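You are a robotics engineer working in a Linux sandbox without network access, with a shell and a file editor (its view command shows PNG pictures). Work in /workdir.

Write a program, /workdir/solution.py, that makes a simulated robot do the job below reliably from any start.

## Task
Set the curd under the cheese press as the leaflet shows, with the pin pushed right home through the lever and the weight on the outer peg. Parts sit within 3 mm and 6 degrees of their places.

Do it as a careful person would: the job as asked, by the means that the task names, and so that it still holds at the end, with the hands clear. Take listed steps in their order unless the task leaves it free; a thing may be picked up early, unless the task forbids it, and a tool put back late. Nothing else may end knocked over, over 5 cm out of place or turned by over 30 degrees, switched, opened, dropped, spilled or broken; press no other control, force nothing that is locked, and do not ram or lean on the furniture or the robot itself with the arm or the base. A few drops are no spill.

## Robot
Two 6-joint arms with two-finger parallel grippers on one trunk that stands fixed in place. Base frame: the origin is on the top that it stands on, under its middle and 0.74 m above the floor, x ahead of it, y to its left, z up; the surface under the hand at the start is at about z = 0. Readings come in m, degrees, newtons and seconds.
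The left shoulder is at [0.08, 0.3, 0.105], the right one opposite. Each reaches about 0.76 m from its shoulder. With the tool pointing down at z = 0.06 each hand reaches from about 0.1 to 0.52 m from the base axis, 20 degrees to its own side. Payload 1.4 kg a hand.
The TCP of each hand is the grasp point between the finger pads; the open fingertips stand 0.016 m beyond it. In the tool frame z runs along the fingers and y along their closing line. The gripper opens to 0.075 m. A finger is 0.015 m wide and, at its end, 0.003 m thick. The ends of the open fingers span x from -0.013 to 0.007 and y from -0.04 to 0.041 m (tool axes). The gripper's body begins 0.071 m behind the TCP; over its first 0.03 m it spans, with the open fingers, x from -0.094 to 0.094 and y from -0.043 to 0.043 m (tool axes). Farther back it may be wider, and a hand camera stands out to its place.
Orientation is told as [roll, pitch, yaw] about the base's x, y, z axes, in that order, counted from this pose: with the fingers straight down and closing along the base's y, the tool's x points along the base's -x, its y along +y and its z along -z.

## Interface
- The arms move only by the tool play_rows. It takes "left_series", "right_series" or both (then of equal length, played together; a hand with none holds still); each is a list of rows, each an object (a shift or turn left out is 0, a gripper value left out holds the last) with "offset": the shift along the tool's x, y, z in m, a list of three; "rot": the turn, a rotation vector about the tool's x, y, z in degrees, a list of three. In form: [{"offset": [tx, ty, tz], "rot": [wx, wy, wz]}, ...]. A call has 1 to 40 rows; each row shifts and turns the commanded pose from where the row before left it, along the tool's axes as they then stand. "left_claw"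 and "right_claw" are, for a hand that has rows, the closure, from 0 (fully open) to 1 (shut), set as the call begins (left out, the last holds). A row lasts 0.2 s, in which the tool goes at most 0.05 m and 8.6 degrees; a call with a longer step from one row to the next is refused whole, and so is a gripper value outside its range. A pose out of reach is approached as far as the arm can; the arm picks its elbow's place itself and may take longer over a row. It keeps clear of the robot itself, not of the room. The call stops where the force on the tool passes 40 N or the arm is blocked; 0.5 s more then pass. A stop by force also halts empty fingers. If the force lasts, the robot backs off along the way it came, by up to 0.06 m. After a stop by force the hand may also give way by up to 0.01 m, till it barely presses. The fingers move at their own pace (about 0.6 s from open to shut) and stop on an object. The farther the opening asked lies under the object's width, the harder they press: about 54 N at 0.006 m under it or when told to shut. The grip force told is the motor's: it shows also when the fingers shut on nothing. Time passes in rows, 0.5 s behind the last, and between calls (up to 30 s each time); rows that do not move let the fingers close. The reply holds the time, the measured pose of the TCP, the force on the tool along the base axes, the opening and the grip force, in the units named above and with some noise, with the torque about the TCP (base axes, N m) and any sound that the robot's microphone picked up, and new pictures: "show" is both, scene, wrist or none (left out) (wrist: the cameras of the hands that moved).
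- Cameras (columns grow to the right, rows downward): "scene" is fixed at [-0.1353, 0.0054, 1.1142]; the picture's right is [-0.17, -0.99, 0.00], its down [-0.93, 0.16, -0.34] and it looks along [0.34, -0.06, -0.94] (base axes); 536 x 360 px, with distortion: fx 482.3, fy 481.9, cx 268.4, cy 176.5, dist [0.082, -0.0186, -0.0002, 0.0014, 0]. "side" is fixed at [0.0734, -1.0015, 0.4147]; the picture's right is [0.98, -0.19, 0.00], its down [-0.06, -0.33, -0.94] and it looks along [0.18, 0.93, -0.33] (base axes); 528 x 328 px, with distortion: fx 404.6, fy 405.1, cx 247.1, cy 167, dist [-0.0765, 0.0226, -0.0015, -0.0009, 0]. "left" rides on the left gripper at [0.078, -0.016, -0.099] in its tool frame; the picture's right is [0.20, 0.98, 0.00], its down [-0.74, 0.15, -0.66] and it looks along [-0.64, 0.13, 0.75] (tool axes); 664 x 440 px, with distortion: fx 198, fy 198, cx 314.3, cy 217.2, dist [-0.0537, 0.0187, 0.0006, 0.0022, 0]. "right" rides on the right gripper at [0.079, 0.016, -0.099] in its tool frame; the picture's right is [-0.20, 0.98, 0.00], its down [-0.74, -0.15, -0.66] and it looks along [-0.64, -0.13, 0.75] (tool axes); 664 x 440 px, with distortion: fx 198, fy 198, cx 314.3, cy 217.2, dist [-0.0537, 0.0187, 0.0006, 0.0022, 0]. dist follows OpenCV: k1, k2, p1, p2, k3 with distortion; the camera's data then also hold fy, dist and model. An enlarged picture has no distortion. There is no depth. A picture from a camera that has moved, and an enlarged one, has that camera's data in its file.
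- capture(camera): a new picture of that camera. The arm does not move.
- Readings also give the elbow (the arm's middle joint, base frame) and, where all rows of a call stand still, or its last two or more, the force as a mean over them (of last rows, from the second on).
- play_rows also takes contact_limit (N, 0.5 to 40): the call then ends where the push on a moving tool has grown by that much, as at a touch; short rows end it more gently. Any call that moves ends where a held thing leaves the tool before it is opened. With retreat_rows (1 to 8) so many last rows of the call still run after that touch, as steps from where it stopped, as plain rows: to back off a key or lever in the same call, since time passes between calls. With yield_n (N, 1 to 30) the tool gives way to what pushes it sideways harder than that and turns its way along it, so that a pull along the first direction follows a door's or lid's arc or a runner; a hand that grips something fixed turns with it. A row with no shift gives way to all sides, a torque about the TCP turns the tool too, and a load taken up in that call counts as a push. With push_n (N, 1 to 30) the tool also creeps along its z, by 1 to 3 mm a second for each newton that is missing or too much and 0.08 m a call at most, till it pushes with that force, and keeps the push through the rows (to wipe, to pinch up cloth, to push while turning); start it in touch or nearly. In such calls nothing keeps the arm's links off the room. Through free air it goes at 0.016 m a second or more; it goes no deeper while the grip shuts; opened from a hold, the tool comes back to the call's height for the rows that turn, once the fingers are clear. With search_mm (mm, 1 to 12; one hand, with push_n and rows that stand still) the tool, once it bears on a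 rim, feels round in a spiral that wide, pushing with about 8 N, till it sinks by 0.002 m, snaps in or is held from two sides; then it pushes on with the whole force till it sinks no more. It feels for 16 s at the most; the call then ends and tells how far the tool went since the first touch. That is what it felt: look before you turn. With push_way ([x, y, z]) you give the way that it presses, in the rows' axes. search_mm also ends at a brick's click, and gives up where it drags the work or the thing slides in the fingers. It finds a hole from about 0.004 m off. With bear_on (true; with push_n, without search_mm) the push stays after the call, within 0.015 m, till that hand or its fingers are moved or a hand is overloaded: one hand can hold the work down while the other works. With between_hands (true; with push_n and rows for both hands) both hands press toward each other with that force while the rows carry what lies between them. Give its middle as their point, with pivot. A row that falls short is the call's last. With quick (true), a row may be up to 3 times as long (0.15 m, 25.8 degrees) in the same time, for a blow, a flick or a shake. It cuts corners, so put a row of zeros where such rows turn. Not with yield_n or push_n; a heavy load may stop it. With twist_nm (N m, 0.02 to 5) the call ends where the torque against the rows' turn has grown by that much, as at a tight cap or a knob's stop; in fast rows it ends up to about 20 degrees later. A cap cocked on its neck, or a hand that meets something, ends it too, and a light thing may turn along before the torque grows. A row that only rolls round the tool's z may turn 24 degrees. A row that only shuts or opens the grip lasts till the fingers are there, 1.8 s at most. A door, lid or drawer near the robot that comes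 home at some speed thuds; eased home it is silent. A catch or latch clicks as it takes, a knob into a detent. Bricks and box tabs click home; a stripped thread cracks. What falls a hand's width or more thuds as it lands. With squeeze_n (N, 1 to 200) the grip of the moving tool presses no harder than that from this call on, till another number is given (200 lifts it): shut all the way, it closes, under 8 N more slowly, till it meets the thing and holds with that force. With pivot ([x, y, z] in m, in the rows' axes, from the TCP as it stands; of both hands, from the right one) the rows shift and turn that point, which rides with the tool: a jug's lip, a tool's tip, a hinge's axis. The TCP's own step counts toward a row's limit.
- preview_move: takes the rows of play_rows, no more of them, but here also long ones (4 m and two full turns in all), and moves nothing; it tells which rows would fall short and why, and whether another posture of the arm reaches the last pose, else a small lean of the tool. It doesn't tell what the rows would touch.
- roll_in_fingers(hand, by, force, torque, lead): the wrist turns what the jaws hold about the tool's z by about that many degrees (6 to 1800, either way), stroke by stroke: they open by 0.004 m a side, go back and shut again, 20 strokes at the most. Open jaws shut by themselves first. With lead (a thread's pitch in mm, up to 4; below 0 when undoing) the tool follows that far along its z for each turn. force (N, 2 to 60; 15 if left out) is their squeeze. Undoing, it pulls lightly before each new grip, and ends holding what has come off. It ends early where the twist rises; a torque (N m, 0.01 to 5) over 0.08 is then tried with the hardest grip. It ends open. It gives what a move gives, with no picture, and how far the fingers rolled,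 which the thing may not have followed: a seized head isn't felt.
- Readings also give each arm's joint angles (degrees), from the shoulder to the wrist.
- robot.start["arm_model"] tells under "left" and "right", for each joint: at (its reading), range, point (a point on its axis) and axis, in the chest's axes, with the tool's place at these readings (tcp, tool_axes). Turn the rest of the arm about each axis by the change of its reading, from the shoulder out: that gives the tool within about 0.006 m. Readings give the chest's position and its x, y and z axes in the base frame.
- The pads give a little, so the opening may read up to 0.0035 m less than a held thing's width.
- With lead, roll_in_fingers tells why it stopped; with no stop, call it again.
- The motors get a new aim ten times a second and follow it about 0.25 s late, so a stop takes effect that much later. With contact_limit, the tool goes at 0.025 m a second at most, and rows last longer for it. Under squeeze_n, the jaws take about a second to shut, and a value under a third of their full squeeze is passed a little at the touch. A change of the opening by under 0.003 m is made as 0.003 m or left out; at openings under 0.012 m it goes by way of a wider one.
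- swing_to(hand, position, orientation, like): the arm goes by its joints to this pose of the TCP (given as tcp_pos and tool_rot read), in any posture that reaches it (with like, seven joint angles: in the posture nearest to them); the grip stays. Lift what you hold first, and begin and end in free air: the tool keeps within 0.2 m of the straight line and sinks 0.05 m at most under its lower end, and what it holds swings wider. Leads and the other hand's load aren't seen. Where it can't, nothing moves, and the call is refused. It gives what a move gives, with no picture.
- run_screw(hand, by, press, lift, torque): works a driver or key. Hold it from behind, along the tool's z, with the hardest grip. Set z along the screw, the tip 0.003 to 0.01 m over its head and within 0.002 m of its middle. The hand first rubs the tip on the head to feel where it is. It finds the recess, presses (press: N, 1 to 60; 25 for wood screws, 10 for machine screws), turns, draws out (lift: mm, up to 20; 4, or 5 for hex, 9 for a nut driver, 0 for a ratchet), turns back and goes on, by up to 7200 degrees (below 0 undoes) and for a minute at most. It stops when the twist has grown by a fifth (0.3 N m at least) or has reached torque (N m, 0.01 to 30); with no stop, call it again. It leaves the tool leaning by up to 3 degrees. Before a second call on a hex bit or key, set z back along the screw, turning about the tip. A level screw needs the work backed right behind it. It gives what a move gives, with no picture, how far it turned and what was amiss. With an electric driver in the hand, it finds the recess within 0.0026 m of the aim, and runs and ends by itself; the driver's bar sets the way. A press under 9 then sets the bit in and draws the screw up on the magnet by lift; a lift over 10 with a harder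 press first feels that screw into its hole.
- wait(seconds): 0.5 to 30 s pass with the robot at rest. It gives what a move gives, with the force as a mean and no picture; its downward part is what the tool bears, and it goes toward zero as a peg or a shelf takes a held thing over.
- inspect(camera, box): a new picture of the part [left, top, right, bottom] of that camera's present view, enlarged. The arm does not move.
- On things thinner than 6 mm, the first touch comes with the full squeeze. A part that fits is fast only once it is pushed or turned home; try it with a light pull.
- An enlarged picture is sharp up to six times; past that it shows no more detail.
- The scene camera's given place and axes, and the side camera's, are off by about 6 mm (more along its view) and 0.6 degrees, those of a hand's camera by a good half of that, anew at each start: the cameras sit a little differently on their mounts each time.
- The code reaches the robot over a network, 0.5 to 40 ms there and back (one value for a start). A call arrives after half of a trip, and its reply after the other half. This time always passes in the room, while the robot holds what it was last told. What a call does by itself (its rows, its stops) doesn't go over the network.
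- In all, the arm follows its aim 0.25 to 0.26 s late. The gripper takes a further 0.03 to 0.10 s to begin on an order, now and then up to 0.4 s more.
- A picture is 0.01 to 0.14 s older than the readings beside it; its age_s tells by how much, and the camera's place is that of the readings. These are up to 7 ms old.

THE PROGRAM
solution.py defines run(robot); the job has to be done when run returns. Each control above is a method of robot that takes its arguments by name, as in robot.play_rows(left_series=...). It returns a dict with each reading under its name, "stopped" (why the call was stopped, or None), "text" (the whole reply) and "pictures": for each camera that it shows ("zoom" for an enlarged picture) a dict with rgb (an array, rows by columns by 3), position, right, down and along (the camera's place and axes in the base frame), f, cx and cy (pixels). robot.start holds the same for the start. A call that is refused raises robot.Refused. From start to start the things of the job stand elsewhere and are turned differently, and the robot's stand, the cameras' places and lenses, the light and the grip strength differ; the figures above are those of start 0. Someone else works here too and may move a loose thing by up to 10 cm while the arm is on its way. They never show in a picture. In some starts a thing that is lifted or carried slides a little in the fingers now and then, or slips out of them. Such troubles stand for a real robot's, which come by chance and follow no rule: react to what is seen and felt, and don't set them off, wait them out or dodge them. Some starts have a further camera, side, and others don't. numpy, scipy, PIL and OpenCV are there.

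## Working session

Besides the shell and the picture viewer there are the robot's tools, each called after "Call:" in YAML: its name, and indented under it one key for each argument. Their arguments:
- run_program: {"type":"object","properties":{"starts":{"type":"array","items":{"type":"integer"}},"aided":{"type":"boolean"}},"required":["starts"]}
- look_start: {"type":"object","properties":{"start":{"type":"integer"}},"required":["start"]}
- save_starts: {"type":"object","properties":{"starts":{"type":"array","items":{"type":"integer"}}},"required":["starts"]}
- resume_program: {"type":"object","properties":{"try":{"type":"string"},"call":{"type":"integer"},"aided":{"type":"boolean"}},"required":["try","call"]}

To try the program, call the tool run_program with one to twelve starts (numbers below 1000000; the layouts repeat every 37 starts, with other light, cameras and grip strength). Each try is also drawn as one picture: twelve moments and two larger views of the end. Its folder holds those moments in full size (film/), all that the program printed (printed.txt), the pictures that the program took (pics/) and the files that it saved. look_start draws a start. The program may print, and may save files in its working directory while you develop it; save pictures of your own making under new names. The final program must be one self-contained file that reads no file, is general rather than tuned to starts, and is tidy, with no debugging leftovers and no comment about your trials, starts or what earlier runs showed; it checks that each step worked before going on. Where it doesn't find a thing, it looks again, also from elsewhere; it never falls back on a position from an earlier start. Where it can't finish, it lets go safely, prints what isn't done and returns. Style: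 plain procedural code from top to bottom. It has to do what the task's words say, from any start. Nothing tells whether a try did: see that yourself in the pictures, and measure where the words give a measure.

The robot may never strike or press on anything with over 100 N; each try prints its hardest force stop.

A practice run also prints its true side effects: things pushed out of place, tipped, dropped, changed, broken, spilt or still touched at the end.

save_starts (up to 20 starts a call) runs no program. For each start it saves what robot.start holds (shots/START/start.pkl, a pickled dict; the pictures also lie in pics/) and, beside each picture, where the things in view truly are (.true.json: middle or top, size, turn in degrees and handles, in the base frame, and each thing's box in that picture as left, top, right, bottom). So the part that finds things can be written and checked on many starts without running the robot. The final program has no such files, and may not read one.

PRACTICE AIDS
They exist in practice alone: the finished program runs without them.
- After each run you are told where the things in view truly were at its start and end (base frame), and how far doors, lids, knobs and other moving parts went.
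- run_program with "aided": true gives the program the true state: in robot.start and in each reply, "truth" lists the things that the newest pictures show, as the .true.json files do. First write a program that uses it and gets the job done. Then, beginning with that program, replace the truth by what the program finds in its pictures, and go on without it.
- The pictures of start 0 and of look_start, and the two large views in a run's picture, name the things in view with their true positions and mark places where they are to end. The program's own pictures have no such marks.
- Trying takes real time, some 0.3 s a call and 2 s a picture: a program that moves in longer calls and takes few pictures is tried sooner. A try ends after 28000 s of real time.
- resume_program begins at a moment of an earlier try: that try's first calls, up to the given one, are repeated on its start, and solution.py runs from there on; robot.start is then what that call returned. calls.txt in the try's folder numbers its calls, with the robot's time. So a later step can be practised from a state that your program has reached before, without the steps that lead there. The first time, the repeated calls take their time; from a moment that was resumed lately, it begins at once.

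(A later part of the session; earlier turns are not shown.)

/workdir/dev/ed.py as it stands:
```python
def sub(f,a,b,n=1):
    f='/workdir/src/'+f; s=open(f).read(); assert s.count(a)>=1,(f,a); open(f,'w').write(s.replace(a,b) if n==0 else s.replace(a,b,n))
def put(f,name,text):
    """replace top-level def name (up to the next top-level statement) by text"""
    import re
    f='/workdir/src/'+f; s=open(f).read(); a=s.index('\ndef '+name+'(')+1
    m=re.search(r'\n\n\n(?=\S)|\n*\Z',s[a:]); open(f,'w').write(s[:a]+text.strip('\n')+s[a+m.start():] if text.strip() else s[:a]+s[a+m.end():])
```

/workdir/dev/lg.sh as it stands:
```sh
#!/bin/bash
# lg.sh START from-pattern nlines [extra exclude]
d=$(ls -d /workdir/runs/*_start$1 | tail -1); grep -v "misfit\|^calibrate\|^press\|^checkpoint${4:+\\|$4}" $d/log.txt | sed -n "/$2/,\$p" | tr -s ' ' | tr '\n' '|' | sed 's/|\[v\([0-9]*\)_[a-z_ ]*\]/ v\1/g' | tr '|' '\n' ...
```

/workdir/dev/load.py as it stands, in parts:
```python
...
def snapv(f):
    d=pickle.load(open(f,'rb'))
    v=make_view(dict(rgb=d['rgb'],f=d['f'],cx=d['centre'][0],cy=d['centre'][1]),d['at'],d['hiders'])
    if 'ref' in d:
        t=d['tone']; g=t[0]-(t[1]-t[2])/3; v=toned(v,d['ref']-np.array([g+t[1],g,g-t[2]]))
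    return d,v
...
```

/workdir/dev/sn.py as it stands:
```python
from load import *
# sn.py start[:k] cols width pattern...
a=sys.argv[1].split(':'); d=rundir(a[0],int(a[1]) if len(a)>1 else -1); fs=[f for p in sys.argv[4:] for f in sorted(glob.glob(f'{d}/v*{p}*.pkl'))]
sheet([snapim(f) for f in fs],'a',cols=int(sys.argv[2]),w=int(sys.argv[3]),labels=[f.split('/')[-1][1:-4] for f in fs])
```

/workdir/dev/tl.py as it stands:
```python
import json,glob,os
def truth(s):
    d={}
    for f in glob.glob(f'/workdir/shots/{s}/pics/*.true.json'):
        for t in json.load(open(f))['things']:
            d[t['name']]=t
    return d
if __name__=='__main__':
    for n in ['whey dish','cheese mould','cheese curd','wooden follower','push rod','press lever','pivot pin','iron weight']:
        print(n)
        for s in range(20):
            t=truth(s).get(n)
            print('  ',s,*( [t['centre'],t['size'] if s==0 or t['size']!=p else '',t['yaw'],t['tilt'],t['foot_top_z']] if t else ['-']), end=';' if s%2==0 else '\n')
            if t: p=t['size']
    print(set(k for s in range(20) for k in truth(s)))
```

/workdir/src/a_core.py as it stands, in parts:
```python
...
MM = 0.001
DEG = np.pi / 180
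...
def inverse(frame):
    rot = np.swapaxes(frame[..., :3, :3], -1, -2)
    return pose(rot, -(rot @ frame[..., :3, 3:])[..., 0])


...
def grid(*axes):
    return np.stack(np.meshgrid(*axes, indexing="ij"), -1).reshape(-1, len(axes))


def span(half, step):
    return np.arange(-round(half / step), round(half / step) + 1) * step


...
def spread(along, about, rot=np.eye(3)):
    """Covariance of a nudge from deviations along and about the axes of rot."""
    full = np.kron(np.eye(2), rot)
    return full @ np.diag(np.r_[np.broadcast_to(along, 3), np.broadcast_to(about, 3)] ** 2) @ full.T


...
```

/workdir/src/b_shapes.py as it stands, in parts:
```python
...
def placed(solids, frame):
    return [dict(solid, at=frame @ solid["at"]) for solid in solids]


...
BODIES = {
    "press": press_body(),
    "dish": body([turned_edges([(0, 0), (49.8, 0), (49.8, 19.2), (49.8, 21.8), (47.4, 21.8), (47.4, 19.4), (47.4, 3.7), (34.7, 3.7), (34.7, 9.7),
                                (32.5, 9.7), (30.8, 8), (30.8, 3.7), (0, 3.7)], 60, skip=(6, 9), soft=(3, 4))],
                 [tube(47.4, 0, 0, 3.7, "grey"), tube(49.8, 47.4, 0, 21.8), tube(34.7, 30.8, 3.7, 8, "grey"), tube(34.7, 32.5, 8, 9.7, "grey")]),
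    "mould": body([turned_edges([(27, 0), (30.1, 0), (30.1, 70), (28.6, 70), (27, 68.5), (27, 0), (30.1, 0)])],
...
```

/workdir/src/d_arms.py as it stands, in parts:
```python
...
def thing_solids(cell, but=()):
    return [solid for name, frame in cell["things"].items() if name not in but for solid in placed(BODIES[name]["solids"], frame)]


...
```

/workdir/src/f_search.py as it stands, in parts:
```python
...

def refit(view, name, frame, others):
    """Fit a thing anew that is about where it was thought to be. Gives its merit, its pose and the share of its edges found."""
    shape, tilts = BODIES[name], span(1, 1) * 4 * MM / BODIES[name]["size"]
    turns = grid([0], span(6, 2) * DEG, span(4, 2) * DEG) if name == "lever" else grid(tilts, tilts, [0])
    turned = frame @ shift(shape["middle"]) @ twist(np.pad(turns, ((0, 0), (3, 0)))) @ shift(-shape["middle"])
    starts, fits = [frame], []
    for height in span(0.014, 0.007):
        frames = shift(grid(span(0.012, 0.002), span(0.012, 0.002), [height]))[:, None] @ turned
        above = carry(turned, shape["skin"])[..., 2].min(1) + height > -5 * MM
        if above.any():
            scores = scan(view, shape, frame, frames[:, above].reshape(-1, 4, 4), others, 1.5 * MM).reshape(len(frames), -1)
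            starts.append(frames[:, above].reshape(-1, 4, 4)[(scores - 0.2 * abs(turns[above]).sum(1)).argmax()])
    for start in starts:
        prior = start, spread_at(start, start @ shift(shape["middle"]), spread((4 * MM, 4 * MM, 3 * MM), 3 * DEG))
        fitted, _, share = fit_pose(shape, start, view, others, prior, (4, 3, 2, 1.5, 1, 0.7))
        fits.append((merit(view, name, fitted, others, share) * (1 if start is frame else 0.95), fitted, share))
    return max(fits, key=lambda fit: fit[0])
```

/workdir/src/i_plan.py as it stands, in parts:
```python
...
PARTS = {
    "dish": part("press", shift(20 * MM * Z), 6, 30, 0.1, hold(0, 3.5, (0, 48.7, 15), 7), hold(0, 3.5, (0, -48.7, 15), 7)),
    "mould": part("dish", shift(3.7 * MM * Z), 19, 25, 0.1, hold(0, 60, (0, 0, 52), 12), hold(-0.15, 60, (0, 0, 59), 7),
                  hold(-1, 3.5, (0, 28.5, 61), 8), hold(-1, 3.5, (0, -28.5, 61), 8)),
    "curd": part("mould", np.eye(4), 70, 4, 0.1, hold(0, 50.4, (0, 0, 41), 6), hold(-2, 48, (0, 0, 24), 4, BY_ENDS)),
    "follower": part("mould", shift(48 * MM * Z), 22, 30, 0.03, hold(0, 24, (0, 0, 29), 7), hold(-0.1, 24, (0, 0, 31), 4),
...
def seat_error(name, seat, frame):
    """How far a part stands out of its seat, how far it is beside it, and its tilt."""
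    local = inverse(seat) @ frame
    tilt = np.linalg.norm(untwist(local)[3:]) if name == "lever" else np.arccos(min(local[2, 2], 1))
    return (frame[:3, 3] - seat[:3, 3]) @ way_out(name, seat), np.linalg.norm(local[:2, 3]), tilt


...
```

Call:
run_program:
  starts: [37,39,40,41,44,45,46,47,48,49,50,51]

```text
start 37: the program ran to its end; ended at 531 s after 436 calls; force stops 0; side effects: none; picture: runs/032_start37/film.png
truly, at the start (base frame, m): whey dish middle [0.366, 0.279, 0.011], turned 107.0 degrees; cheese mould middle [0.405, -0.037, 0.035], turned 160.0 degrees; cheese curd middle [0.247, 0.169, 0.031], turned 98.0 degrees; wooden follower middle [0.09, -0.454, 0.018], turned 125.0 degrees; push rod middle [0.137, -0.185, 0.022], turned -126.0 degrees; press lever middle [0.446, -0.326, 0.035], turned -69.0 degrees; pivot pin middle [0.318, -0.195, 0.01], turned -40.0 degrees; iron weight middle [0.284, -0.349, 0.023], turned -163.0 degrees; lever rest middle [0.447, -0.328, 0.007], turned -69.0 degrees; pin rest middle [0.3, -0.275, 0.014], turned -90.0 degrees; rod rest middle [0.205, -0.365, 0.01], turned -90.0 degrees; curd slate middle [0.208, 0.183, 0.004], turned -63.0 degrees; ripening cheese middle [0.6, -0.415, 0.034], turned -90.0 degrees; leaflet middle [0.589, 0.1, 0.133], turned -85.0 degrees; ripening cheese middle [0.6, -0.49, 0.034], turned -90.0 degrees; ripening slats middle [0.6, -0.49, 0.007], turned -90.0 degrees
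truly, at the end (base frame, m): whey dish middle [0.25, -0.035, 0.031], turned 58.0 degrees; cheese mould middle [0.25, -0.035, 0.059], turned -156.0 degrees; wooden follower middle [0.25, -0.035, 0.09], turned -29.0 degrees; push rod middle [0.25, -0.035, 0.116], turned 175.0 degrees; press lever middle [0.25, -0.053, 0.158], turned -90.0 degrees; pivot pin middle [0.242, 0.055, 0.15], turned -90.0 degrees; iron weight middle [0.25, -0.157, 0.182], turned -85.0 degrees
The curd is under the press.

start 39: the program ran to its end; ended at 623 s after 467 calls; force stops 0; side effects: none; picture: runs/032_start39/film.png
truly, at the start (base frame, m): whey dish middle [0.396, 0.253, 0.011], turned 70.0 degrees; cheese mould middle [0.346, 0.131, 0.035], turned 158.0 degrees; cheese curd middle [0.092, 0.104, 0.024], turned -61.0 degrees; wooden follower middle [0.152, -0.141, 0.018], turned 131.0 degrees; push rod middle [0.155, -0.489, 0.022], turned -29.0 degrees; press lever middle [0.556, -0.384, 0.026], turned 1.0 degrees; pivot pin middle [0.299, -0.32, 0.01], turned 1.0 degrees; iron weight middle [0.337, -0.528, 0.023], turned -130.0 degrees; pin rest middle [0.35, -0.325, 0.014], turned -90.0 degrees; curd slate middle [0.275, 0.245, 0.004], turned -90.0 degrees; lever rest middle [0.479, -0.417, 0.007], turned -84.0 degrees; rod rest middle [0.255, -0.415, 0.01], turned -90.0 degrees; leaflet middle [0.575, -0.065, 0.133], turned -101.0 degrees; ripening cheese middle [0.65, -0.465, 0.034], turned -90.0 degrees; ripening cheese middle [0.65, -0.54, 0.034], turned -90.0 degrees; ripening slats middle [0.65, -0.54, 0.007], turned -90.0 degrees
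truly, at the end (base frame, m): whey dish middle [0.299, -0.085, 0.031], turned 86.0 degrees; cheese mould middle [0.299, -0.085, 0.059], turned -11.0 degrees; wooden follower middle [0.299, -0.086, 0.09], turned 70.0 degrees; push rod middle [0.3, -0.085, 0.116], turned 61.0 degrees; press lever middle [0.3, -0.103, 0.158], turned -90.0 degrees; pivot pin middle [0.292, 0.005, 0.15], turned -89.0 degrees; iron weight middle [0.301, -0.206, 0.182], turned -70.0 degrees
Trouble: stopped in row 9 (left hand): the held thing left the tool; the commanded pose is now the measured one
The curd is under the press.

start 40: the program ran to its end; ended at 509 s after 405 calls; force stops 0; side effects: none; picture: runs/032_start40/film.png
truly, at the start (base frame, m): whey dish middle [0.412, 0.277, 0.011], turned -5.0 degrees; cheese mould middle [0.465, 0.023, 0.035], turned -73.0 degrees; cheese curd middle [0.132, 0.15, 0.024], turned -3.0 degrees; wooden follower middle [0.168, 0.011, 0.018], turned 17.0 degrees; push rod middle [0.133, -0.08, 0.022], turned 125.0 degrees; press lever middle [0.473, -0.23, 0.033], turned 96.0 degrees; pivot pin middle [0.427, -0.357, 0.015], turned -121.0 degrees; iron weight middle [0.17, -0.244, 0.023], turned -17.0 degrees; lever rest middle [0.454, -0.287, 0.007], turned -84.0 degrees; pin rest middle [0.35, -0.175, 0.014], turned -90.0 degrees; rod rest middle [0.255, -0.265, 0.01], turned -90.0 degrees; curd slate middle [0.275, 0.395, 0.004], turned -90.0 degrees; ripening cheese middle [0.65, -0.315, 0.034], turned -90.0 degrees; ripening cheese middle [0.65, -0.39, 0.034], turned -90.0 degrees; leaflet middle [0.64, 0.135, 0.133], turned -86.0 degrees; ripening slats middle [0.65, -0.39, 0.007], turned -90.0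 degrees
truly, at the end (base frame, m): whey dish middle [0.3, 0.066, 0.031], turned -54.0 degrees; cheese mould middle [0.3, 0.066, 0.059], turned -73.0 degrees; cheese curd middle [0.3, 0.066, 0.048], turned 132.0 degrees; wooden follower middle [0.3, 0.067, 0.09], turned 107.0 degrees; push rod middle [0.3, 0.067, 0.116], turned 155.0 degrees; press lever middle [0.3, 0.047, 0.158], turned -90.0 degrees; pivot pin middle [0.293, 0.155, 0.15], turned 92.0 degrees; iron weight middle [0.301, -0.057, 0.182], turned 58.0 degrees
The curd is under the press.

start 41: the program ran to its end; ended at 1643 s after 730 calls; force stops 0; side effects: none; picture: runs/032_start41/film.png
truly, at the start (base frame, m): whey dish middle [0.434, -0.104, 0.011], turned -94.0 degrees; cheese mould middle [0.384, 0.162, 0.035], turned -169.0 degrees; cheese curd middle [0.303, 0.336, 0.024], turned 34.0 degrees; wooden follower middle [0.333, -0.422, 0.018], turned -57.0 degrees; push rod middle [0.568, -0.278, 0.022], turned 160.0 degrees; press lever middle [0.45, -0.419, 0.035], turned -97.0 degrees; pivot pin middle [0.365, -0.261, 0.01], turned 57.0 degrees; iron weight middle [0.208, -0.301, 0.023], turned 106.0 degrees; pin rest middle [0.35, -0.325, 0.014], turned -90.0 degrees; lever rest middle [0.45, -0.421, 0.007], turned -97.0 degrees; curd slate middle [0.275, 0.245, 0.004], turned -90.0 degrees; rod rest middle [0.255, -0.415, 0.01], turned -90.0 degrees; ripening cheese middle [0.65, -0.465, 0.034], turned -90.0 degrees; ripening cheese middle [0.65, -0.54, 0.034], turned -90.0 degrees; leaflet middle [0.647, 0.026, 0.133], turned -89.0 degrees; ripening slats middle [0.65, -0.54, 0.007], turned -90.0 degrees
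truly, at the end (base frame, m): whey dish middle [0.3, -0.085, 0.031], turned -20.0 degrees; cheese mould middle [0.3, -0.085, 0.059], turned 163.0 degrees; cheese curd middle [0.299, -0.084, 0.048], turned 37.0 degrees; wooden follower middle [0.333, -0.422, 0.018], turned -57.0 degrees; push rod middle [0.568, -0.278, 0.022], turned 160.0 degrees; press lever middle [0.45, -0.419, 0.035], turned -97.0 degrees; pivot pin middle [0.365, -0.261, 0.01], turned 57.0 degrees; iron weight middle [0.208, -0.301, 0.023], turned 106.0 degrees
Trouble: the curd does not sit right
Trouble: the curd is not where it was
Trouble: the curd is not where it was
Trouble: the curd is not where it was
Trouble: the curd is nowhere to be seen
Trouble: the curd is nowhere to be seen
Trouble: the curd is nowhere to be seen
Trouble: the curd cannot be taken as it lies
Trouble: the curd cannot be taken as it lies
Trouble: the curd is nowhere to be seen
Trouble: the curd cannot be taken as it lies
Trouble: the curd cannot be taken as it lies
Not done: curd, follower, rod, lever, pin, weight

start 44: the program ran to its end; ended at 596 s after 462 calls; force stops 0; side effects: none; picture: runs/032_start44/film.png
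truly, at the start (base frame, m): whey dish middle [0.317, 0.12, 0.011], turned 165.0 degrees; cheese mould middle [0.147, -0.109, 0.035], turned -109.0 degrees; cheese curd middle [0.283, 0.307, 0.028], turned -4.0 degrees; wooden follower middle [0.262, -0.285, 0.018], turned -95.0 degrees; push rod middle [0.15, -0.243, 0.022], turned -91.0 degrees; press lever middle [0.544, -0.438, 0.021], turned -76.0 degrees; pivot pin middle [0.336, -0.377, 0.01], turned -83.0 degrees; iron weight middle [0.258, -0.499, 0.023], turned 30.0 degrees; pin rest middle [0.35, -0.325, 0.014], turned -90.0 degrees; curd slate middle [0.337, 0.283, 0.004], turned -101.0 degrees; lever rest middle [0.445, -0.4, 0.007], turned -90.0 degrees; rod rest middle [0.255, -0.415, 0.01], turned -90.0 degrees; leaflet middle [0.514, 0.059, 0.133], turned -88.0 degrees; ripening cheese middle [0.65, -0.465, 0.034], turned -90.0 degrees; ripening cheese middle [0.65, -0.54, 0.034], turned -90.0 degrees; ripening slats middle [0.65, -0.54, 0.007], turned -90.0 degrees
truly, at the end (base frame, m): whey dish middle [0.3, -0.084, 0.031], turned -120.0 degrees; cheese mould middle [0.3, -0.085, 0.059], turned -139.0 degrees; cheese curd middle [0.3, -0.084, 0.048], turned 31.0 degrees; wooden follower middle [0.301, -0.085, 0.09], turned -20.0 degrees; push rod middle [0.301, -0.085, 0.116], turned 104.0 degrees; press lever middle [0.3, -0.103, 0.158], turned -90.0 degrees; pivot pin middle [0.292, 0.005, 0.15], turned -89.0 degrees; iron weight middle [0.3, -0.206, 0.182], turned 69.0 degrees
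Trouble: stopped in row 6 (right hand): the held thing left the tool; the commanded pose is now the measured one
The curd is under the press.

start 45: the program ran to its end; ended at 534 s after 430 calls; force stops 0; side effects: none; picture: runs/032_start45/film.png
truly, at the start (base frame, m): whey dish middle [0.425, 0.091, 0.011], turned 168.0 degrees; cheese mould middle [0.361, 0.232, 0.035], turned 133.0 degrees; cheese curd middle [0.252, 0.223, 0.024], turned 126.0 degrees; wooden follower middle [0.314, -0.404, 0.018], turned -28.0 degrees; push rod middle [0.416, -0.127, 0.022], turned -67.0 degrees; press lever middle [0.445, -0.297, 0.035], turned -90.0 degrees; pivot pin middle [0.289, -0.217, 0.01], turned 177.0 degrees; iron weight middle [0.328, -0.315, 0.023], turned -113.0 degrees; lever rest middle [0.445, -0.3, 0.007], turned -90.0 degrees; curd slate middle [0.275, 0.345, 0.004], turned -90.0 degrees; rod rest middle [0.255, -0.315, 0.01], turned -90.0 degrees; pin rest middle [0.247, -0.223, 0.014], turned -99.0 degrees; ripening cheese middle [0.65, -0.365, 0.034], turned -90.0 degrees; ripening cheese middle [0.65, -0.44, 0.034], turned -90.0 degrees; ripening slats middle [0.65, -0.44, 0.007], turned -90.0 degrees; leaflet middle [0.63, 0.08, 0.133], turned -87.0 degrees
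truly, at the end (base frame, m): whey dish middle [0.299, 0.016, 0.031], turned 137.0 degrees; cheese mould middle [0.3, 0.016, 0.059], turned -123.0 degrees; cheese curd middle [0.3, 0.015, 0.048], turned -173.0 degrees; wooden follower middle [0.301, 0.016, 0.09], turned 78.0 degrees; push rod middle [0.301, 0.015, 0.116], turned -52.0 degrees; press lever middle [0.3, -0.003, 0.158], turned -90.0 degrees; pivot pin middle [0.292, 0.105, 0.15], turned -89.0 degrees; iron weight middle [0.3, -0.105, 0.182], turned -68.0 degrees
The curd is under the press.

start 46: the program ran to its end; ended at 492 s after 415 calls; force stops 0; side effects: none; picture: runs/032_start46/film.png
truly, at the start (base frame, m): whey dish middle [0.396, 0.17, 0.011], turned 93.0 degrees; cheese mould middle [0.184, 0.279, 0.035], turned -178.0 degrees; cheese curd middle [0.104, 0.079, 0.024], turned -152.0 degrees; wooden follower middle [0.03, -0.167, 0.018], turned -53.0 degrees; push rod middle [0.139, -0.096, 0.022], turned 160.0 degrees; press lever middle [0.442, -0.062, 0.021], turned -87.0 degrees; pivot pin middle [0.332, -0.103, 0.01], turned 147.0 degrees; iron weight middle [0.32, -0.293, 0.023], turned -57.0 degrees; lever rest middle [0.402, -0.179, 0.007], turned -92.0 degrees; pin rest middle [0.3, -0.175, 0.014], turned -90.0 degrees; ripening cheese middle [0.6, -0.315, 0.034], turned -90.0 degrees; rod rest middle [0.205, -0.265, 0.01], turned -90.0 degrees; curd slate middle [0.225, 0.395, 0.004], turned -90.0 degrees; ripening cheese middle [0.6, -0.39, 0.034], turned -90.0 degrees; ripening slats middle [0.6, -0.39, 0.007], turned -90.0 degrees; ripening cheese middle [0.6, -0.465, 0.034], turned -90.0 degrees
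truly, at the end (base frame, m): whey dish middle [0.25, 0.066, 0.031], turned -10.0 degrees; cheese mould middle [0.25, 0.066, 0.059], turned -12.0 degrees; cheese curd middle [0.25, 0.067, 0.048], turned 178.0 degrees; wooden follower middle [0.25, 0.066, 0.09], turned -174.0 degrees; push rod middle [0.25, 0.065, 0.116], turned 160.0 degrees; press lever middle [0.251, 0.047, 0.158], turned -90.0 degrees; pivot pin middle [0.242, 0.155, 0.15], turned -89.0 degrees; iron weight middle [0.25, -0.056, 0.182], turned 15.0 degrees
The curd is under the press.

start 47: the program ran to its end; ended at 498 s after 407 calls; force stops 0; side effects: none; picture: runs/032_start47/film.png
truly, at the start (base frame, m): whey dish middle [0.386, 0.235, 0.011], turned -48.0 degrees; cheese mould middle [0.201, 0.292, 0.035], turned 176.0 degrees; cheese curd middle [0.139, 0.162, 0.024], turned 64.0 degrees; wooden follower middle [0.274, -0.394, 0.018], turned 128.0 degrees; push rod middle [0.464, -0.233, 0.022], turned -162.0 degrees; press lever middle [0.389, -0.268, 0.035], turned -92.0 degrees; pivot pin middle [0.359, -0.056, 0.01], turned -31.0 degrees; iron weight middle [0.292, -0.246, 0.023], turned 28.0 degrees; lever rest middle [0.389, -0.271, 0.007], turned -92.0 degrees; pin rest middle [0.3, -0.175, 0.014], turned -90.0 degrees; ripening cheese middle [0.6, -0.315, 0.034], turned -90.0 degrees; rod rest middle [0.205, -0.265, 0.01], turned -90.0 degrees; curd slate middle [0.225, 0.395, 0.004], turned -90.0 degrees; ripening cheese middle [0.6, -0.39, 0.034], turned -90.0 degrees; ripening slats middle [0.6, -0.39, 0.007], turned -90.0 degrees; leaflet middle [0.575, 0.093, 0.133], turned -90.0 degrees
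truly, at the end (base frame, m): whey dish middle [0.249, 0.066, 0.031], turned -63.0 degrees; cheese mould middle [0.25, 0.066, 0.059], turned -78.0 degrees; cheese curd middle [0.251, 0.066, 0.048], turned -9.0 degrees; wooden follower middle [0.249, 0.065, 0.09], turned -142.0 degrees; push rod middle [0.248, 0.065, 0.116], turned -102.0 degrees; press lever middle [0.25, 0.047, 0.158], turned -90.0 degrees; pivot pin middle [0.242, 0.155, 0.15], turned -90.0 degrees; iron weight middle [0.25, -0.057, 0.182], turned 43.0 degrees
The curd is under the press.

start 48: the program ran to its end; ended at 542 s after 458 calls; force stops 0; side effects: none; picture: runs/032_start48/film.png
truly, at the start (base frame, m): whey dish middle [0.43, 0.085, 0.011], turned 9.0 degrees; cheese mould middle [0.162, 0.027, 0.035], turned 35.0 degrees; cheese curd middle [0.222, 0.285, 0.028], turned -64.0 degrees; wooden follower middle [0.434, -0.155, 0.018], turned -39.0 degrees; push rod middle [0.221, -0.348, 0.022], turned -127.0 degrees; press lever middle [0.476, -0.415, 0.035], turned -87.0 degrees; pivot pin middle [0.283, -0.252, 0.01], turned -93.0 degrees; iron weight middle [0.335, -0.438, 0.023], turned -47.0 degrees; pin rest middle [0.35, -0.325, 0.014], turned -90.0 degrees; lever rest middle [0.476, -0.417, 0.007], turned -87.0 degrees; curd slate middle [0.262, 0.24, 0.004], turned -109.0 degrees; rod rest middle [0.255, -0.415, 0.01], turned -90.0 degrees; ripening cheese middle [0.65, -0.465, 0.034], turned -90.0 degrees; leaflet middle [0.629, -0.034, 0.133], turned -90.0 degrees; ripening cheese middle [0.65, -0.54, 0.034], turned -90.0 degrees; ripening slats middle [0.65, -0.54, 0.007], turned -90.0 degrees
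truly, at the end (base frame, m): whey dish middle [0.299, -0.085, 0.031], turned -22.0 degrees; cheese mould middle [0.3, -0.085, 0.059], turned 35.0 degrees; cheese curd middle [0.299, -0.085, 0.048], turned -118.0 degrees; wooden follower middle [0.299, -0.084, 0.09], turned 21.0 degrees; push rod middle [0.298, -0.085, 0.116], turned -22.0 degrees; press lever middle [0.301, -0.103, 0.158], turned -90.0 degrees; pivot pin middle [0.292, 0.005, 0.15], turned -89.0 degrees; iron weight middle [0.301, -0.206, 0.182], turned -2.0 degrees
The curd is under the press.

start 49: the program ran to its end; ended at 577 s after 438 calls; force stops 0; side effects: none; picture: runs/032_start49/film.png
truly, at the start (base frame, m): whey dish middle [0.171, -0.1, 0.011], turned 153.0 degrees; cheese mould middle [0.322, 0.101, 0.035], turned 67.0 degrees; cheese curd middle [0.146, 0.177, 0.024], turned 56.0 degrees; wooden follower middle [0.151, -0.34, 0.018], turned -93.0 degrees; push rod middle [0.146, -0.223, 0.022], turned -96.0 degrees; press lever middle [0.456, -0.414, 0.035], turned -91.0 degrees; pivot pin middle [0.355, -0.401, 0.01], turned 43.0 degrees; iron weight middle [0.221, -0.516, 0.023], turned 12.0 degrees; pin rest middle [0.364, -0.325, 0.014], turned -112.0 degrees; lever rest middle [0.456, -0.416, 0.007], turned -91.0 degrees; curd slate middle [0.275, 0.245, 0.004], turned -90.0 degrees; rod rest middle [0.255, -0.415, 0.01], turned -90.0 degrees; leaflet middle [0.626, -0.104, 0.133], turned -82.0 degrees; ripening cheese middle [0.65, -0.465, 0.034], turned -90.0 degrees; ripening cheese middle [0.65, -0.54, 0.034], turned -90.0 degrees; ripening slats middle [0.65, -0.54, 0.007], turned -90.0 degrees
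truly, at the end (base frame, m): whey dish middle [0.299, -0.086, 0.031], turned 136.0 degrees; cheese mould middle [0.3, -0.085, 0.059], turned -176.0 degrees; cheese curd middle [0.301, -0.085, 0.048], turned 40.0 degrees; wooden follower middle [0.3, -0.084, 0.09], turned 147.0 degrees; push rod middle [0.299, -0.085, 0.116], turned -7.0 degrees; press lever middle [0.3, -0.103, 0.158], turned -90.0 degrees; pivot pin middle [0.292, 0.005, 0.15], turned 90.0 degrees; iron weight middle [0.3, -0.205, 0.182], turned 72.0 degrees
The curd is under the press.

start 50: the program ran to its end; ended at 663 s after 478 calls; force stops 0; side effects: none; picture: runs/032_start50/film.png
truly, at the start (base frame, m): whey dish middle [0.446, 0.027, 0.011], turned 176.0 degrees; cheese mould middle [0.406, 0.275, 0.035], turned -100.0 degrees; cheese curd middle [0.185, 0.378, 0.031], turned -175.0 degrees; wooden follower middle [0.164, -0.063, 0.018], turned 115.0 degrees; push rod middle [0.149, -0.181, 0.022], turned -27.0 degrees; press lever middle [0.468, -0.246, 0.035], turned -92.0 degrees; pivot pin middle [0.369, -0.171, 0.01], turned -89.0 degrees; iron weight middle [0.235, -0.247, 0.023], turned -91.0 degrees; pin rest middle [0.35, -0.225, 0.014], turned -90.0 degrees; lever rest middle [0.468, -0.249, 0.007], turned -92.0 degrees; rod rest middle [0.255, -0.315, 0.01], turned -90.0 degrees; curd slate middle [0.221, 0.371, 0.004], turned -84.0 degrees; ripening cheese middle [0.65, -0.365, 0.034], turned -90.0 degrees; leaflet middle [0.633, 0.108, 0.133], turned -92.0 degrees; ripening cheese middle [0.65, -0.44, 0.034], turned -90.0 degrees; ripening slats middle [0.65, -0.44, 0.007], turned -90.0 degrees
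truly, at the end (base frame, m): whey dish middle [0.301, 0.015, 0.031], turned -127.0 degrees; cheese mould middle [0.301, 0.015, 0.059], turned 178.0 degrees; cheese curd middle [0.302, 0.015, 0.048], turned 154.0 degrees; wooden follower middle [0.3, 0.016, 0.09], turned 114.0 degrees; push rod middle [0.3, 0.016, 0.116], turned -12.0 degrees; press lever middle [0.3, -0.003, 0.158], turned -90.0 degrees; pivot pin middle [0.292, 0.105, 0.15], turned -90.0 degrees; iron weight middle [0.3, -0.106, 0.182], turned -107.0 degrees
Trouble: stopped in row 18 (left hand): the held thing left the tool; the commanded pose is now the measured one
The curd is under the press.

start 51: the program ran to its end; ended at 667 s after 515 calls; force stops 0; side effects: none; picture: runs/032_start51/film.png
truly, at the start (base frame, m): whey dish middle [0.34, 0.221, 0.011], turned -19.0 degrees; cheese mould middle [0.155, 0.195, 0.035], turned 80.0 degrees; cheese curd middle [0.153, 0.398, 0.024], turned 135.0 degrees; wooden follower middle [0.157, -0.295, 0.018], turned -111.0 degrees; push rod middle [0.184, -0.045, 0.022], turned 88.0 degrees; press lever middle [0.526, -0.324, 0.021], turned -73.0 degrees; pivot pin middle [0.522, -0.142, 0.01], turned -131.0 degrees; iron weight middle [0.382, -0.394, 0.023], turned -2.0 degrees; lever rest middle [0.445, -0.3, 0.007], turned -90.0 degrees; curd slate middle [0.275, 0.345, 0.004], turned -90.0 degrees; rod rest middle [0.255, -0.315, 0.01], turned -90.0 degrees; pin rest middle [0.451, -0.134, 0.014], turned -50.0 degrees; leaflet middle [0.602, 0.143, 0.133], turned -91.0 degrees; ripening cheese middle [0.65, -0.365, 0.034], turned -90.0 degrees; ripening cheese middle [0.65, -0.44, 0.034], turned -90.0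 degrees; ripening slats middle [0.65, -0.44, 0.007], turned -90.0 degrees
truly, at the end (base frame, m): whey dish middle [0.299, 0.015, 0.031], turned -172.0 degrees; cheese mould middle [0.299, 0.015, 0.059], turned 65.0 degrees; wooden follower middle [0.299, 0.015, 0.09], turned 52.0 degrees; push rod middle [0.299, 0.015, 0.116], turned 73.0 degrees; press lever middle [0.301, -0.003, 0.158], turned -90.0 degrees; pivot pin middle [0.292, 0.105, 0.15], turned -89.0 degrees; iron weight middle [0.301, -0.106, 0.182], turned 43.0 degrees
Trouble: the left arm does not get where it should
The curd is under the press.
```

```bash
cd /workdir; dev/lg.sh 41 "===== curd" 60 "settle\|out of reach"; cd dev; python sn.py 41 3 660 on_curd on_mould
```

```text
===== curd
choose curd [4.95 1.56] 6.45 left None
plan left 4.95 13 [ 30. -26. 151. 26. 41. 48.] vetoes 0
look curd 0.23 [12.3 -3.1 9.2 0.3 0.6 0. ] [315.8 333.6 33.2] v039
search near curd 0.75 v040
plan left 4.41 13 [ 5. -23. 153. 0. 3. 2.] vetoes 0
look curd 0.87 [-0.2 -0.4 -0.3 0.4 -0.1 0. ] [364.7 317.2 24.1] v041
plan left 5.09 13 [ 5. -23. 153. 0. 3. 2.] vetoes 0
look curd 0.91 [ 0.2 -0.2 0.2 0.3 -0.1 0. ] [364.9 316.9 24.2] v042
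plan left 5.1 13 [ 5. -23. 153. 0. 3. 2.] vetoes 0
feel [ 2.4 -1. 1.4 0. -0.5 -0. ] [-3.4 -0.4 0.1] None
feel [-1.3 -0.1 -0.2 -0.1 0.2 0.1] [-3.5 0.9 -0.3] None
closed curd 0.0444 [-2.7 0.1 -1.4 -0.1 0.4 0.1] v043
grip curd 0.93 0.93 [-0.2 0. 0.6 -0.2 -0.1 0.1] 0.0444
plan left 2.19 0 [-71. 24. 85. 49. -46. -62.] vetoes 0 v044
grip curd 0.98 0.98 [ 0. 0. -0. -0. 0.1 -0.1] 0.0444 v045
host mould 0.93 [ 1. -0.1 0.4 -0. 0.2 0. ] v046 v047
grip curd 0.93 0.93 [-0. -0. -0.2 -0.1 0.4 -0. ] 0.0444
feel [ 0.6 -0.4 -0.1 0. -0.2 -0.1] [ 0.6 -7.5 0.3] None v048
grip curd 0.83 0.83 [ 0.1 -0. -0.4 0. 0.6 -0. ] 0.0444
inside curd [0.2 1.6 0.7] v049
placed curd [0.12 0.68 0.05] [-10.1 -3.7 7.6 0.1 7.5 -0. ] v050
seated curd [ 7.6 10.7 7.5] v051
placed curd [0.07 0.6 0. ] [ -6.2 -10.1 6.7 -6.6 7.6 -0.1] v052
seated curd [ 6.7 11.9 10. ] v053
placed mould [0.71 0.86 0.81] [ 0.5 0.3 0.3 -0.4 0.1 0. ] v054
seated mould [0.3 0.6 0.4]
TROUBLE the curd does not sit right 
===== curd
choose curd [1.11 2.35] 3.85 right None
plan right 2.35 16 [ 41. 3. 111. 50. 4. 40.] vetoes 0
look curd 0.09 [-0.4 -1.7 -0.1 -0.2 -0.4 -0. ] [291.9 -83.8 54.9] v055
search near curd 0.06 v056
TROUBLE the curd is not where it was 
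===== curd
survey {'leaflet': 0.58, 'cheeses': 0.69, 'dish': 0.75, 'curd': 0.55, 'lever': 0.75, 'follower': 0.86, 'pin': 0.67, 'slate': 0.89, 'weight': 0.88, 'mo
choose curd [-inf 4.65] 6.15 right None
plan right 4.65 11 [-18. 21. 107. 70. 8. -19.] vetoes 0
look curd 0.14 [ 1.3 -5.5 2.5 0. 6.7 -0.2] [ 252.8 -411.2 24.9] v058
search near curd 0.11 v059
TROUBLE the curd is not where it was 
===== curd
survey {'leaflet': 0.58, 'cheeses': 0.71, 'dish': 0.75, 'curd': 0.38, 'lever': 0.77, 'follower': 0.87, 'pin': 0.67, 'slate': 0.89, 'weight': 0.87, 'mo
choose curd [0.23 5.52] 7.02 right None
plan right 5.52 16 [ 11. -2. 125. 45. 33. 67.] vetoes 0
look curd 0.08 [ 9.7 4.3 8.4 -4. 5.7 -1.6] [ 364.7 -310.6 36.6] v061
search near curd 0.13 v062
TROUBLE the curd is not where it was 
===== curd
survey {'leaflet': 0.58, 'cheeses': 0.7, 'dish': 0.75, 'curd': 0.21, 'lever': 0.75, 'follower': 0.86, 'pin': 0.66, 'slate': 0.87, 'weight': 0.88, 'mou
search near curd 0.12 v064
search near curd 0.09 v065
search near curd 0.19 v066
search near curd 0.05 v067
search near curd 0.12 v068
search near curd 0 v069
search near curd 0 v070
search near curd 0 v071
search near curd 0 v072
search near curd 0 v073
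```

View /workdir/pics/a.png

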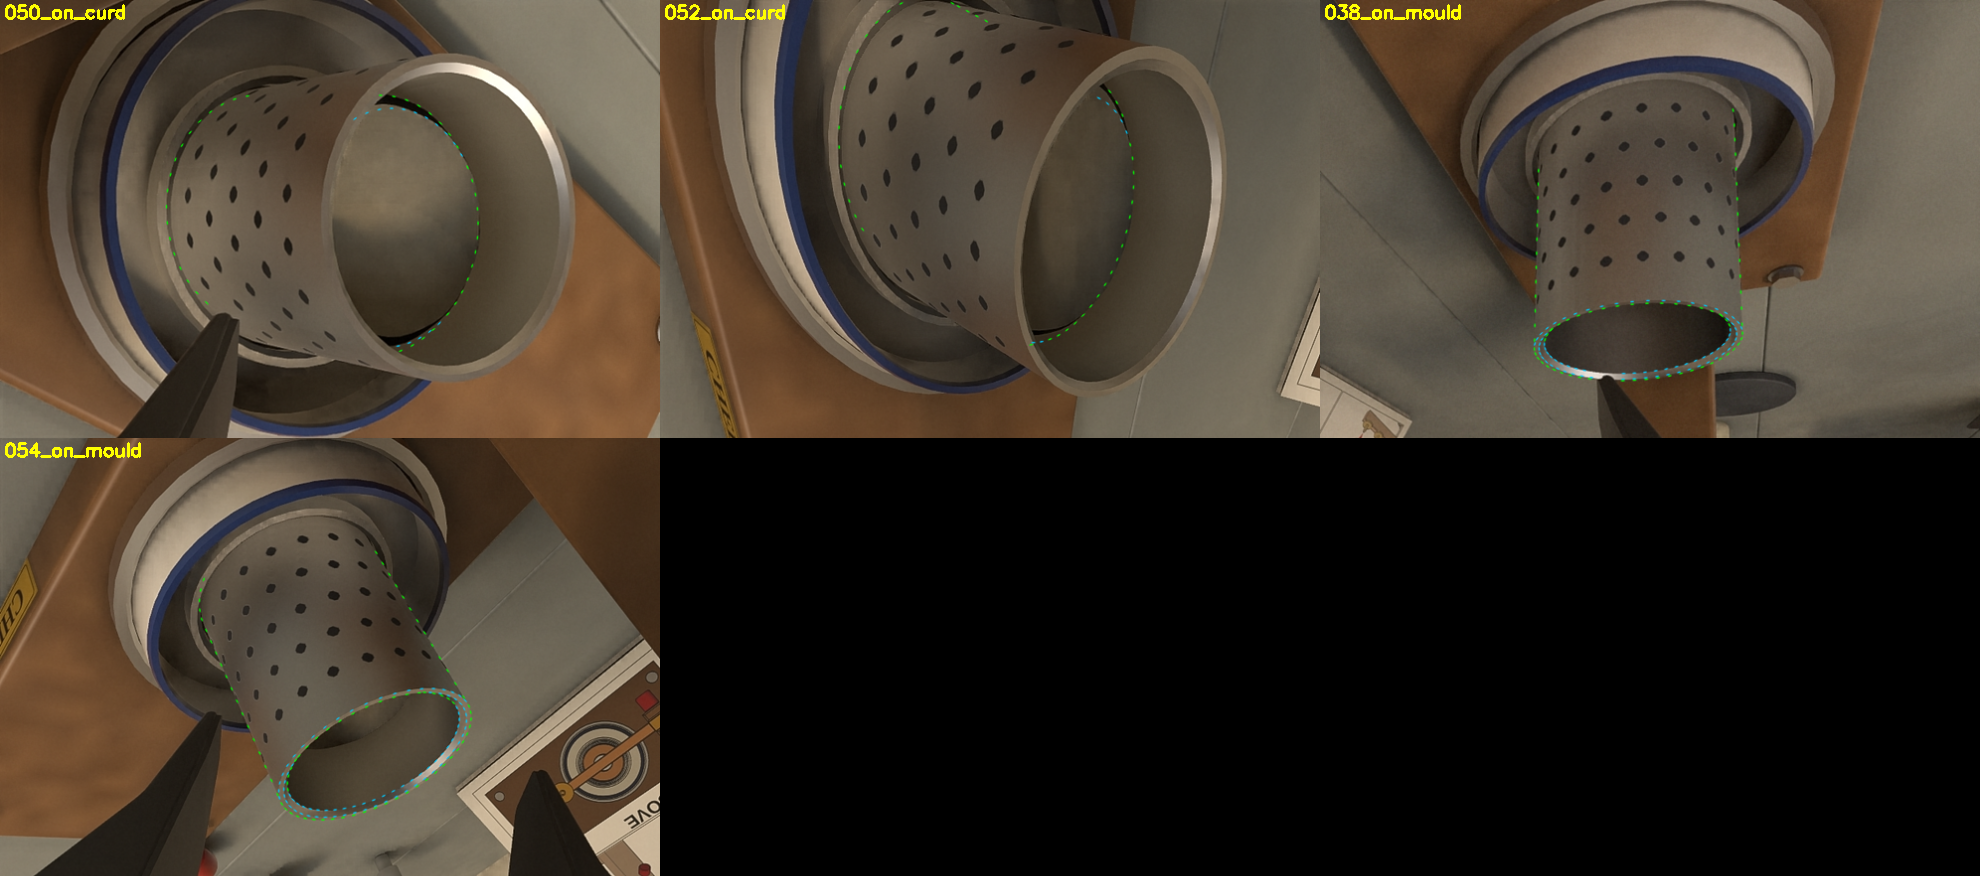

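```bash
cd /workdir/dev; python - <<'E'
from ed import *
sub('f_search.py','def refit(view, name, frame, others):','def refit(view, name, frame, others, aside=0.012):')
sub('f_search.py','grid(span(0.012, 0.002), span(0.012, 0.002), [height])','grid(span(aside, 0.002), span(aside, 0.002), [height])')
sub('f_search.py','spread((4 * MM, 4 * MM, 3 * MM), 3 * DEG))\n        fitted','spread((aside / 3, aside / 3, 3 * MM), 3 * DEG))\n        fitted')
E
cat > t_seat.py <<'E'
from load import *
import sys
aside=float(sys.argv[1])
for d in sorted(glob.glob('/workdir/runs/02[345]_start*')+glob.glob('/workdir/runs/032_start*')):
    out=[]
    for f in sorted(glob.glob(d+'/v*on_curd.pkl'))+sorted(glob.glob(d+'/v*on_mould.pkl'))[:1]:
        D,v=snapv(f)
        if D['name']=='curd': frame=D['guess']; offset=frame@inverse(D['things']['mould']); others=placed(thing_solids(D,['curd']),offset)
        else:
            frame=D['things']['mould']; offset=D['guess']@inverse(D['things']['dish']@PARTS['mould']['seat']); others=placed(thing_solids(D,['curd','mould']),offset)+placed(BODIES['mould']['solids'],frame)
        w,found,share=refit(v,'curd',frame,others,aside)
        e=np.array(seat_error('curd',frame,found))*(1000,1000,1/DEG)
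        out.append(f"{D['name']} {share:.2f} {e.round(1)}")
    if out: print(d[-7:],' | '.join(out))
E
python t_seat.py 0.002
```

```text
start11 curd 0.62 [1.5 0.9 3.2] | mould 0.23 [ 6.5  7.1 10.1]
start12 curd 0.87 [0.4 0.4 1.5] | mould 0.10 [-0.2  0.2  0.3]
start15 curd 0.84 [0.2 1.9 1.2] | mould 0.11 [14.1  2.7  0.1]
start18 curd 0.97 [0.6 2.9 0.4] | mould 0.25 [-1.1  5.5  7.3]
start14 curd 0.81 [0.7 1.  2.1] | mould 0.48 [14.   2.1  0.6]
_start3 curd 0.82 [2.  0.5 2.3] | mould 0.51 [14.4  2.7  0.3]
_start4 curd 0.84 [0.9 2.2 0.1] | mould 0.23 [6.6 6.8 9.3]
_start5 curd 0.79 [2.6 3.  1.1] | mould 0.27 [13.9  2.9  0. ]
_start7 curd 0.58 [-0.6  1.9  1.7] | mould 0.26 [6.6 6.9 9.7]
_start9 curd 0.87 [-0.3  3.2  1.3] | mould 0.15 [-0.9  5.8 10.2]
_start0 curd 0.92 [0.3 2.2 2. ] | curd 0.79 [-0.7  2.2  1.7] | mould 0.10 [-0.7  5.4  7. ]
start10 curd 0.90 [1.4 2.9 0.4] | mould 0.05 [6.9 2.8 0. ]
start13 curd 0.91 [-0.1  1.7  2. ] | mould 0.05 [-1.1  5.4  7.1]
start16 curd 0.65 [11.6  0.7  5.6] | curd 0.76 [0.6 1.8 2.1] | mould 0.20 [-0.9  0.2  0.3]
start17 curd 0.74 [-0.8  0.2  1.1] | mould 0.28 [14.4  2.9  0.2]
start19 curd 0.82 [0.3 0.2 0.9] | mould 0.05 [-0.6  0.   0.1]
_start2 curd 0.79 [0.3 3.7 2.1] | mould 0.20 [-1.2  0.1  0.2]
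start38 curd 0.89 [1.  0.6 0.3] | mould 0.50 [-1.   6.9  9.6]
start42 curd 0.66 [-0.1  2.2  3.1] | mould 0.20 [14.3  2.9  0. ]
start43 curd 0.88 [-1.6  3.2  1.2] | mould 0.35 [-0.6  4.9  6.9]
_start8 curd 0.97 [0.4 2.2 0.4] | mould 0.55 [-1.2  7.2 10.4]
_start9 curd 0.90 [0.2 2.1 0.7] | mould 0.50 [-1.4  6.7  9.1]
start37 curd 0.72 [-0.6  2.6  2.7] | curd 0.80 [-0.1  1.7  2.2] | mould 0.10 [-1.   0.2  0.3]
start39 curd 0.91 [-0.2  0.5  2.1] | mould 0.30 [6.3 3.1 0.4]
start40 curd 0.89 [0.4 0.3 0.5] | mould 0.20 [-0.9  0.2  0.3]
start41 curd 0.93 [-1.2  0.2  0.6] | curd 0.64 [-0.6  0.3  0.4] | mould 0.20 [-0.8  0.1  0.2]
start44 curd 0.80 [4.6 2.6 8.1] | mould 0.15 [-1.4  0.2  0.3]
start45 curd 0.97 [0.6 0.1 0.4] | mould 0.34 [14.6  2.9  0.3]
start46 curd 0.97 [0.7 0.  0.3] | mould 0.25 [-0.8  7.  10.1]
start47 curd 0.88 [0.1 2.6 1.4] | mould 0.32 [ 6.4  7.2 10.3]
start48 curd 0.88 [0.4 1.  2.8] | mould 0.33 [13.7  2.8  0.1]
start49 curd 0.82 [-0.   2.1  0.5] | mould 0.56 [13.5  2.7  0.2]
start50 curd 0.73 [1.3 0.3 1.2] | mould 0.10 [-1.3  0.1  0.3]
start51 curd 0.90 [0.3 0.2 0.6] | mould 0.25 [-1.2  5.5  7.3]
```

```bash
cd /workdir/dev; python - <<'E'
from ed import *
sub('f_search.py','def refit(view, name, frame, others, aside=0.012):','def refit(view, name, frame, others):')
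sub('f_search.py','grid(span(aside, 0.002), span(aside, 0.002), [height])','grid(span(0.012, 0.002), span(0.012, 0.002), [height])')
sub('f_search.py','spread((aside / 3, aside / 3, 3 * MM), 3 * DEG))\n        fitted','spread((4 * MM, 4 * MM, 3 * MM), 3 * DEG))\n        fitted')
E
sed -i "s/        w,found,share=refit(v,'curd',frame,others,aside)/        found,_,share=fit_pose(BODIES['curd'],frame,v,others,(frame,spread((MM,MM,2*MM),1.5*DEG)),(3,2,1.5,1,0.7)); n=len(outline(v,BODIES['curd'],found,others)[0])/; s/{share:.2f} {e.round(1)}/{share:.2f} n{n} {e.round(1)}/" t_seat.py; python t_seat.py 0
```

```text
start11 curd 0.43 n102 [0.6 0.6 0.9] | mould 0.15 n9 [-0.6  0.1  0. ]
start12 curd 0.85 n91 [0.5 0.3 0.7] | mould 0.05 n12 [0.2 0.1 0. ]
start15 curd 0.72 n106 [-0.   0.7  1.1] | mould 0.00 n17 [-0.  0.  0.]
start18 curd 0.62 n124 [0.2 0.4 0.7] | mould 0.15 n11 [-0.1  0.   0. ]
start14 curd 0.92 n106 [0.3 0.5 0.3] | mould 0.25 n10 [-0.3  0.1  0. ]
_start3 curd 0.85 n85 [0.9 0.7 1.2] | mould 0.10 n11 [-0.3  0.   0. ]
_start4 curd 0.81 n56 [1.5 0.7 1.1] | mould 0.10 n9 [-0.4  0.1  0. ]
_start5 curd 0.41 n124 [-0.6  1.   0.7] | mould 0.10 n8 [-0.2  0.1  0. ]
_start7 curd 0.36 n76 [0.9 0.7 0.8] | mould 0.35 n10 [-0.   0.1  0. ]
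_start9 curd 0.75 n93 [0.7 0.9 1.1] | mould 0.10 n11 [-0.6  0.1  0. ]
_start0 curd 0.46 n102 [0.7 0.  0.1] | curd 0.38 n72 [-0.5  0.4  0.7] | mould 0.05 n13 [-0.5  0.1  0. ]
start10 curd 0.38 n97 [0.6 0.5 0.6] | mould 0.05 n9 [-0.3  0.1  0. ]
start13 curd 0.79 n69 [-0.3  1.2  1.8] | mould 0.05 n13 [0.1 0.  0. ]
start16 curd 0.41 n98 [0.1 0.7 1.3] | curd 0.31 n74 [0.1 0.4 0.7] | mould 0.20 n11 [0.1 0.  0. ]
start17 curd 0.84 n64 [-0.4  0.4  0.6] | mould 0.00 n7 [0. 0. 0.]
start19 curd 0.83 n82 [0.3 0.2 0.3] | mould 0.05 n11 [-0.5  0.1  0. ]
_start2 curd 0.62 n124 [0.2 1.1 0.4] | mould 0.10 n10 [0.2 0.  0. ]
start38 curd 0.85 n112 [0.9 0.7 0.2] | mould 0.20 n12 [-0.3  0.1  0.1]
start42 curd 0.47 n113 [0.6 0.3 0.9] | mould 0.00 n7 [0. 0. 0.]
start43 curd 0.43 n66 [-0.   0.6  0.8] | mould 0.30 n13 [-0.3  0.   0. ]
_start8 curd 0.92 n62 [1.4 0.8 0.8] | mould 0.25 n13 [-0.3  0.   0. ]
_start9 curd 0.81 n92 [0.5 0.7 0.9] | mould 0.05 n13 [-0.1  0.   0. ]
start37 curd 0.36 n124 [-0.1  0.5  1.2] | curd 0.29 n65 [0.4 0.3 0.5] | mould 0.10 n10 [0.1 0.1 0. ]
start39 curd 0.90 n98 [-0.2  0.5  0.7] | mould 0.00 n6 [0. 0. 0.]
start40 curd 0.89 n90 [0.3 0.4 0.3] | mould 0.10 n9 [-0.7  0.1  0. ]
start41 curd 0.94 n45 [-0.7  0.5  0.4] | curd 0.76 n32 [-0.5  0.5  0.6] | mould 0.20 n9 [-0.7  0.1  0. ]
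start44 curd 0.64 n62 [-1.1  0.2  0.5] | mould 0.10 n12 [0.1 0.  0. ]
start45 curd 0.99 n66 [0.5 0.3 0.2] | mould 0.15 n17 [-0.4  0.1  0.1]
start46 curd 0.97 n80 [0.6 0.2 0.2] | mould 0.05 n12 [-0.2  0.   0. ]
start47 curd 0.44 n95 [0.6 0.6 0.9] | mould 0.00 n7 [-0.4  0.   0. ]
start48 curd 0.93 n115 [0.1 0.6 1.1] | mould 0.15 n11 [0.1 0.1 0. ]
start49 curd 0.66 n88 [0.3 0.6 1. ] | mould 0.30 n12 [0.6 0.1 0. ]
start50 curd 0.80 n98 [0.7 0.7 0.3] | mould 0.05 n9 [-0.3  0.1  0. ]
start51 curd 0.90 n101 [0.2 0.3 0.4] | mould 0.10 n10 [-0.5  0.1  0. ]
```

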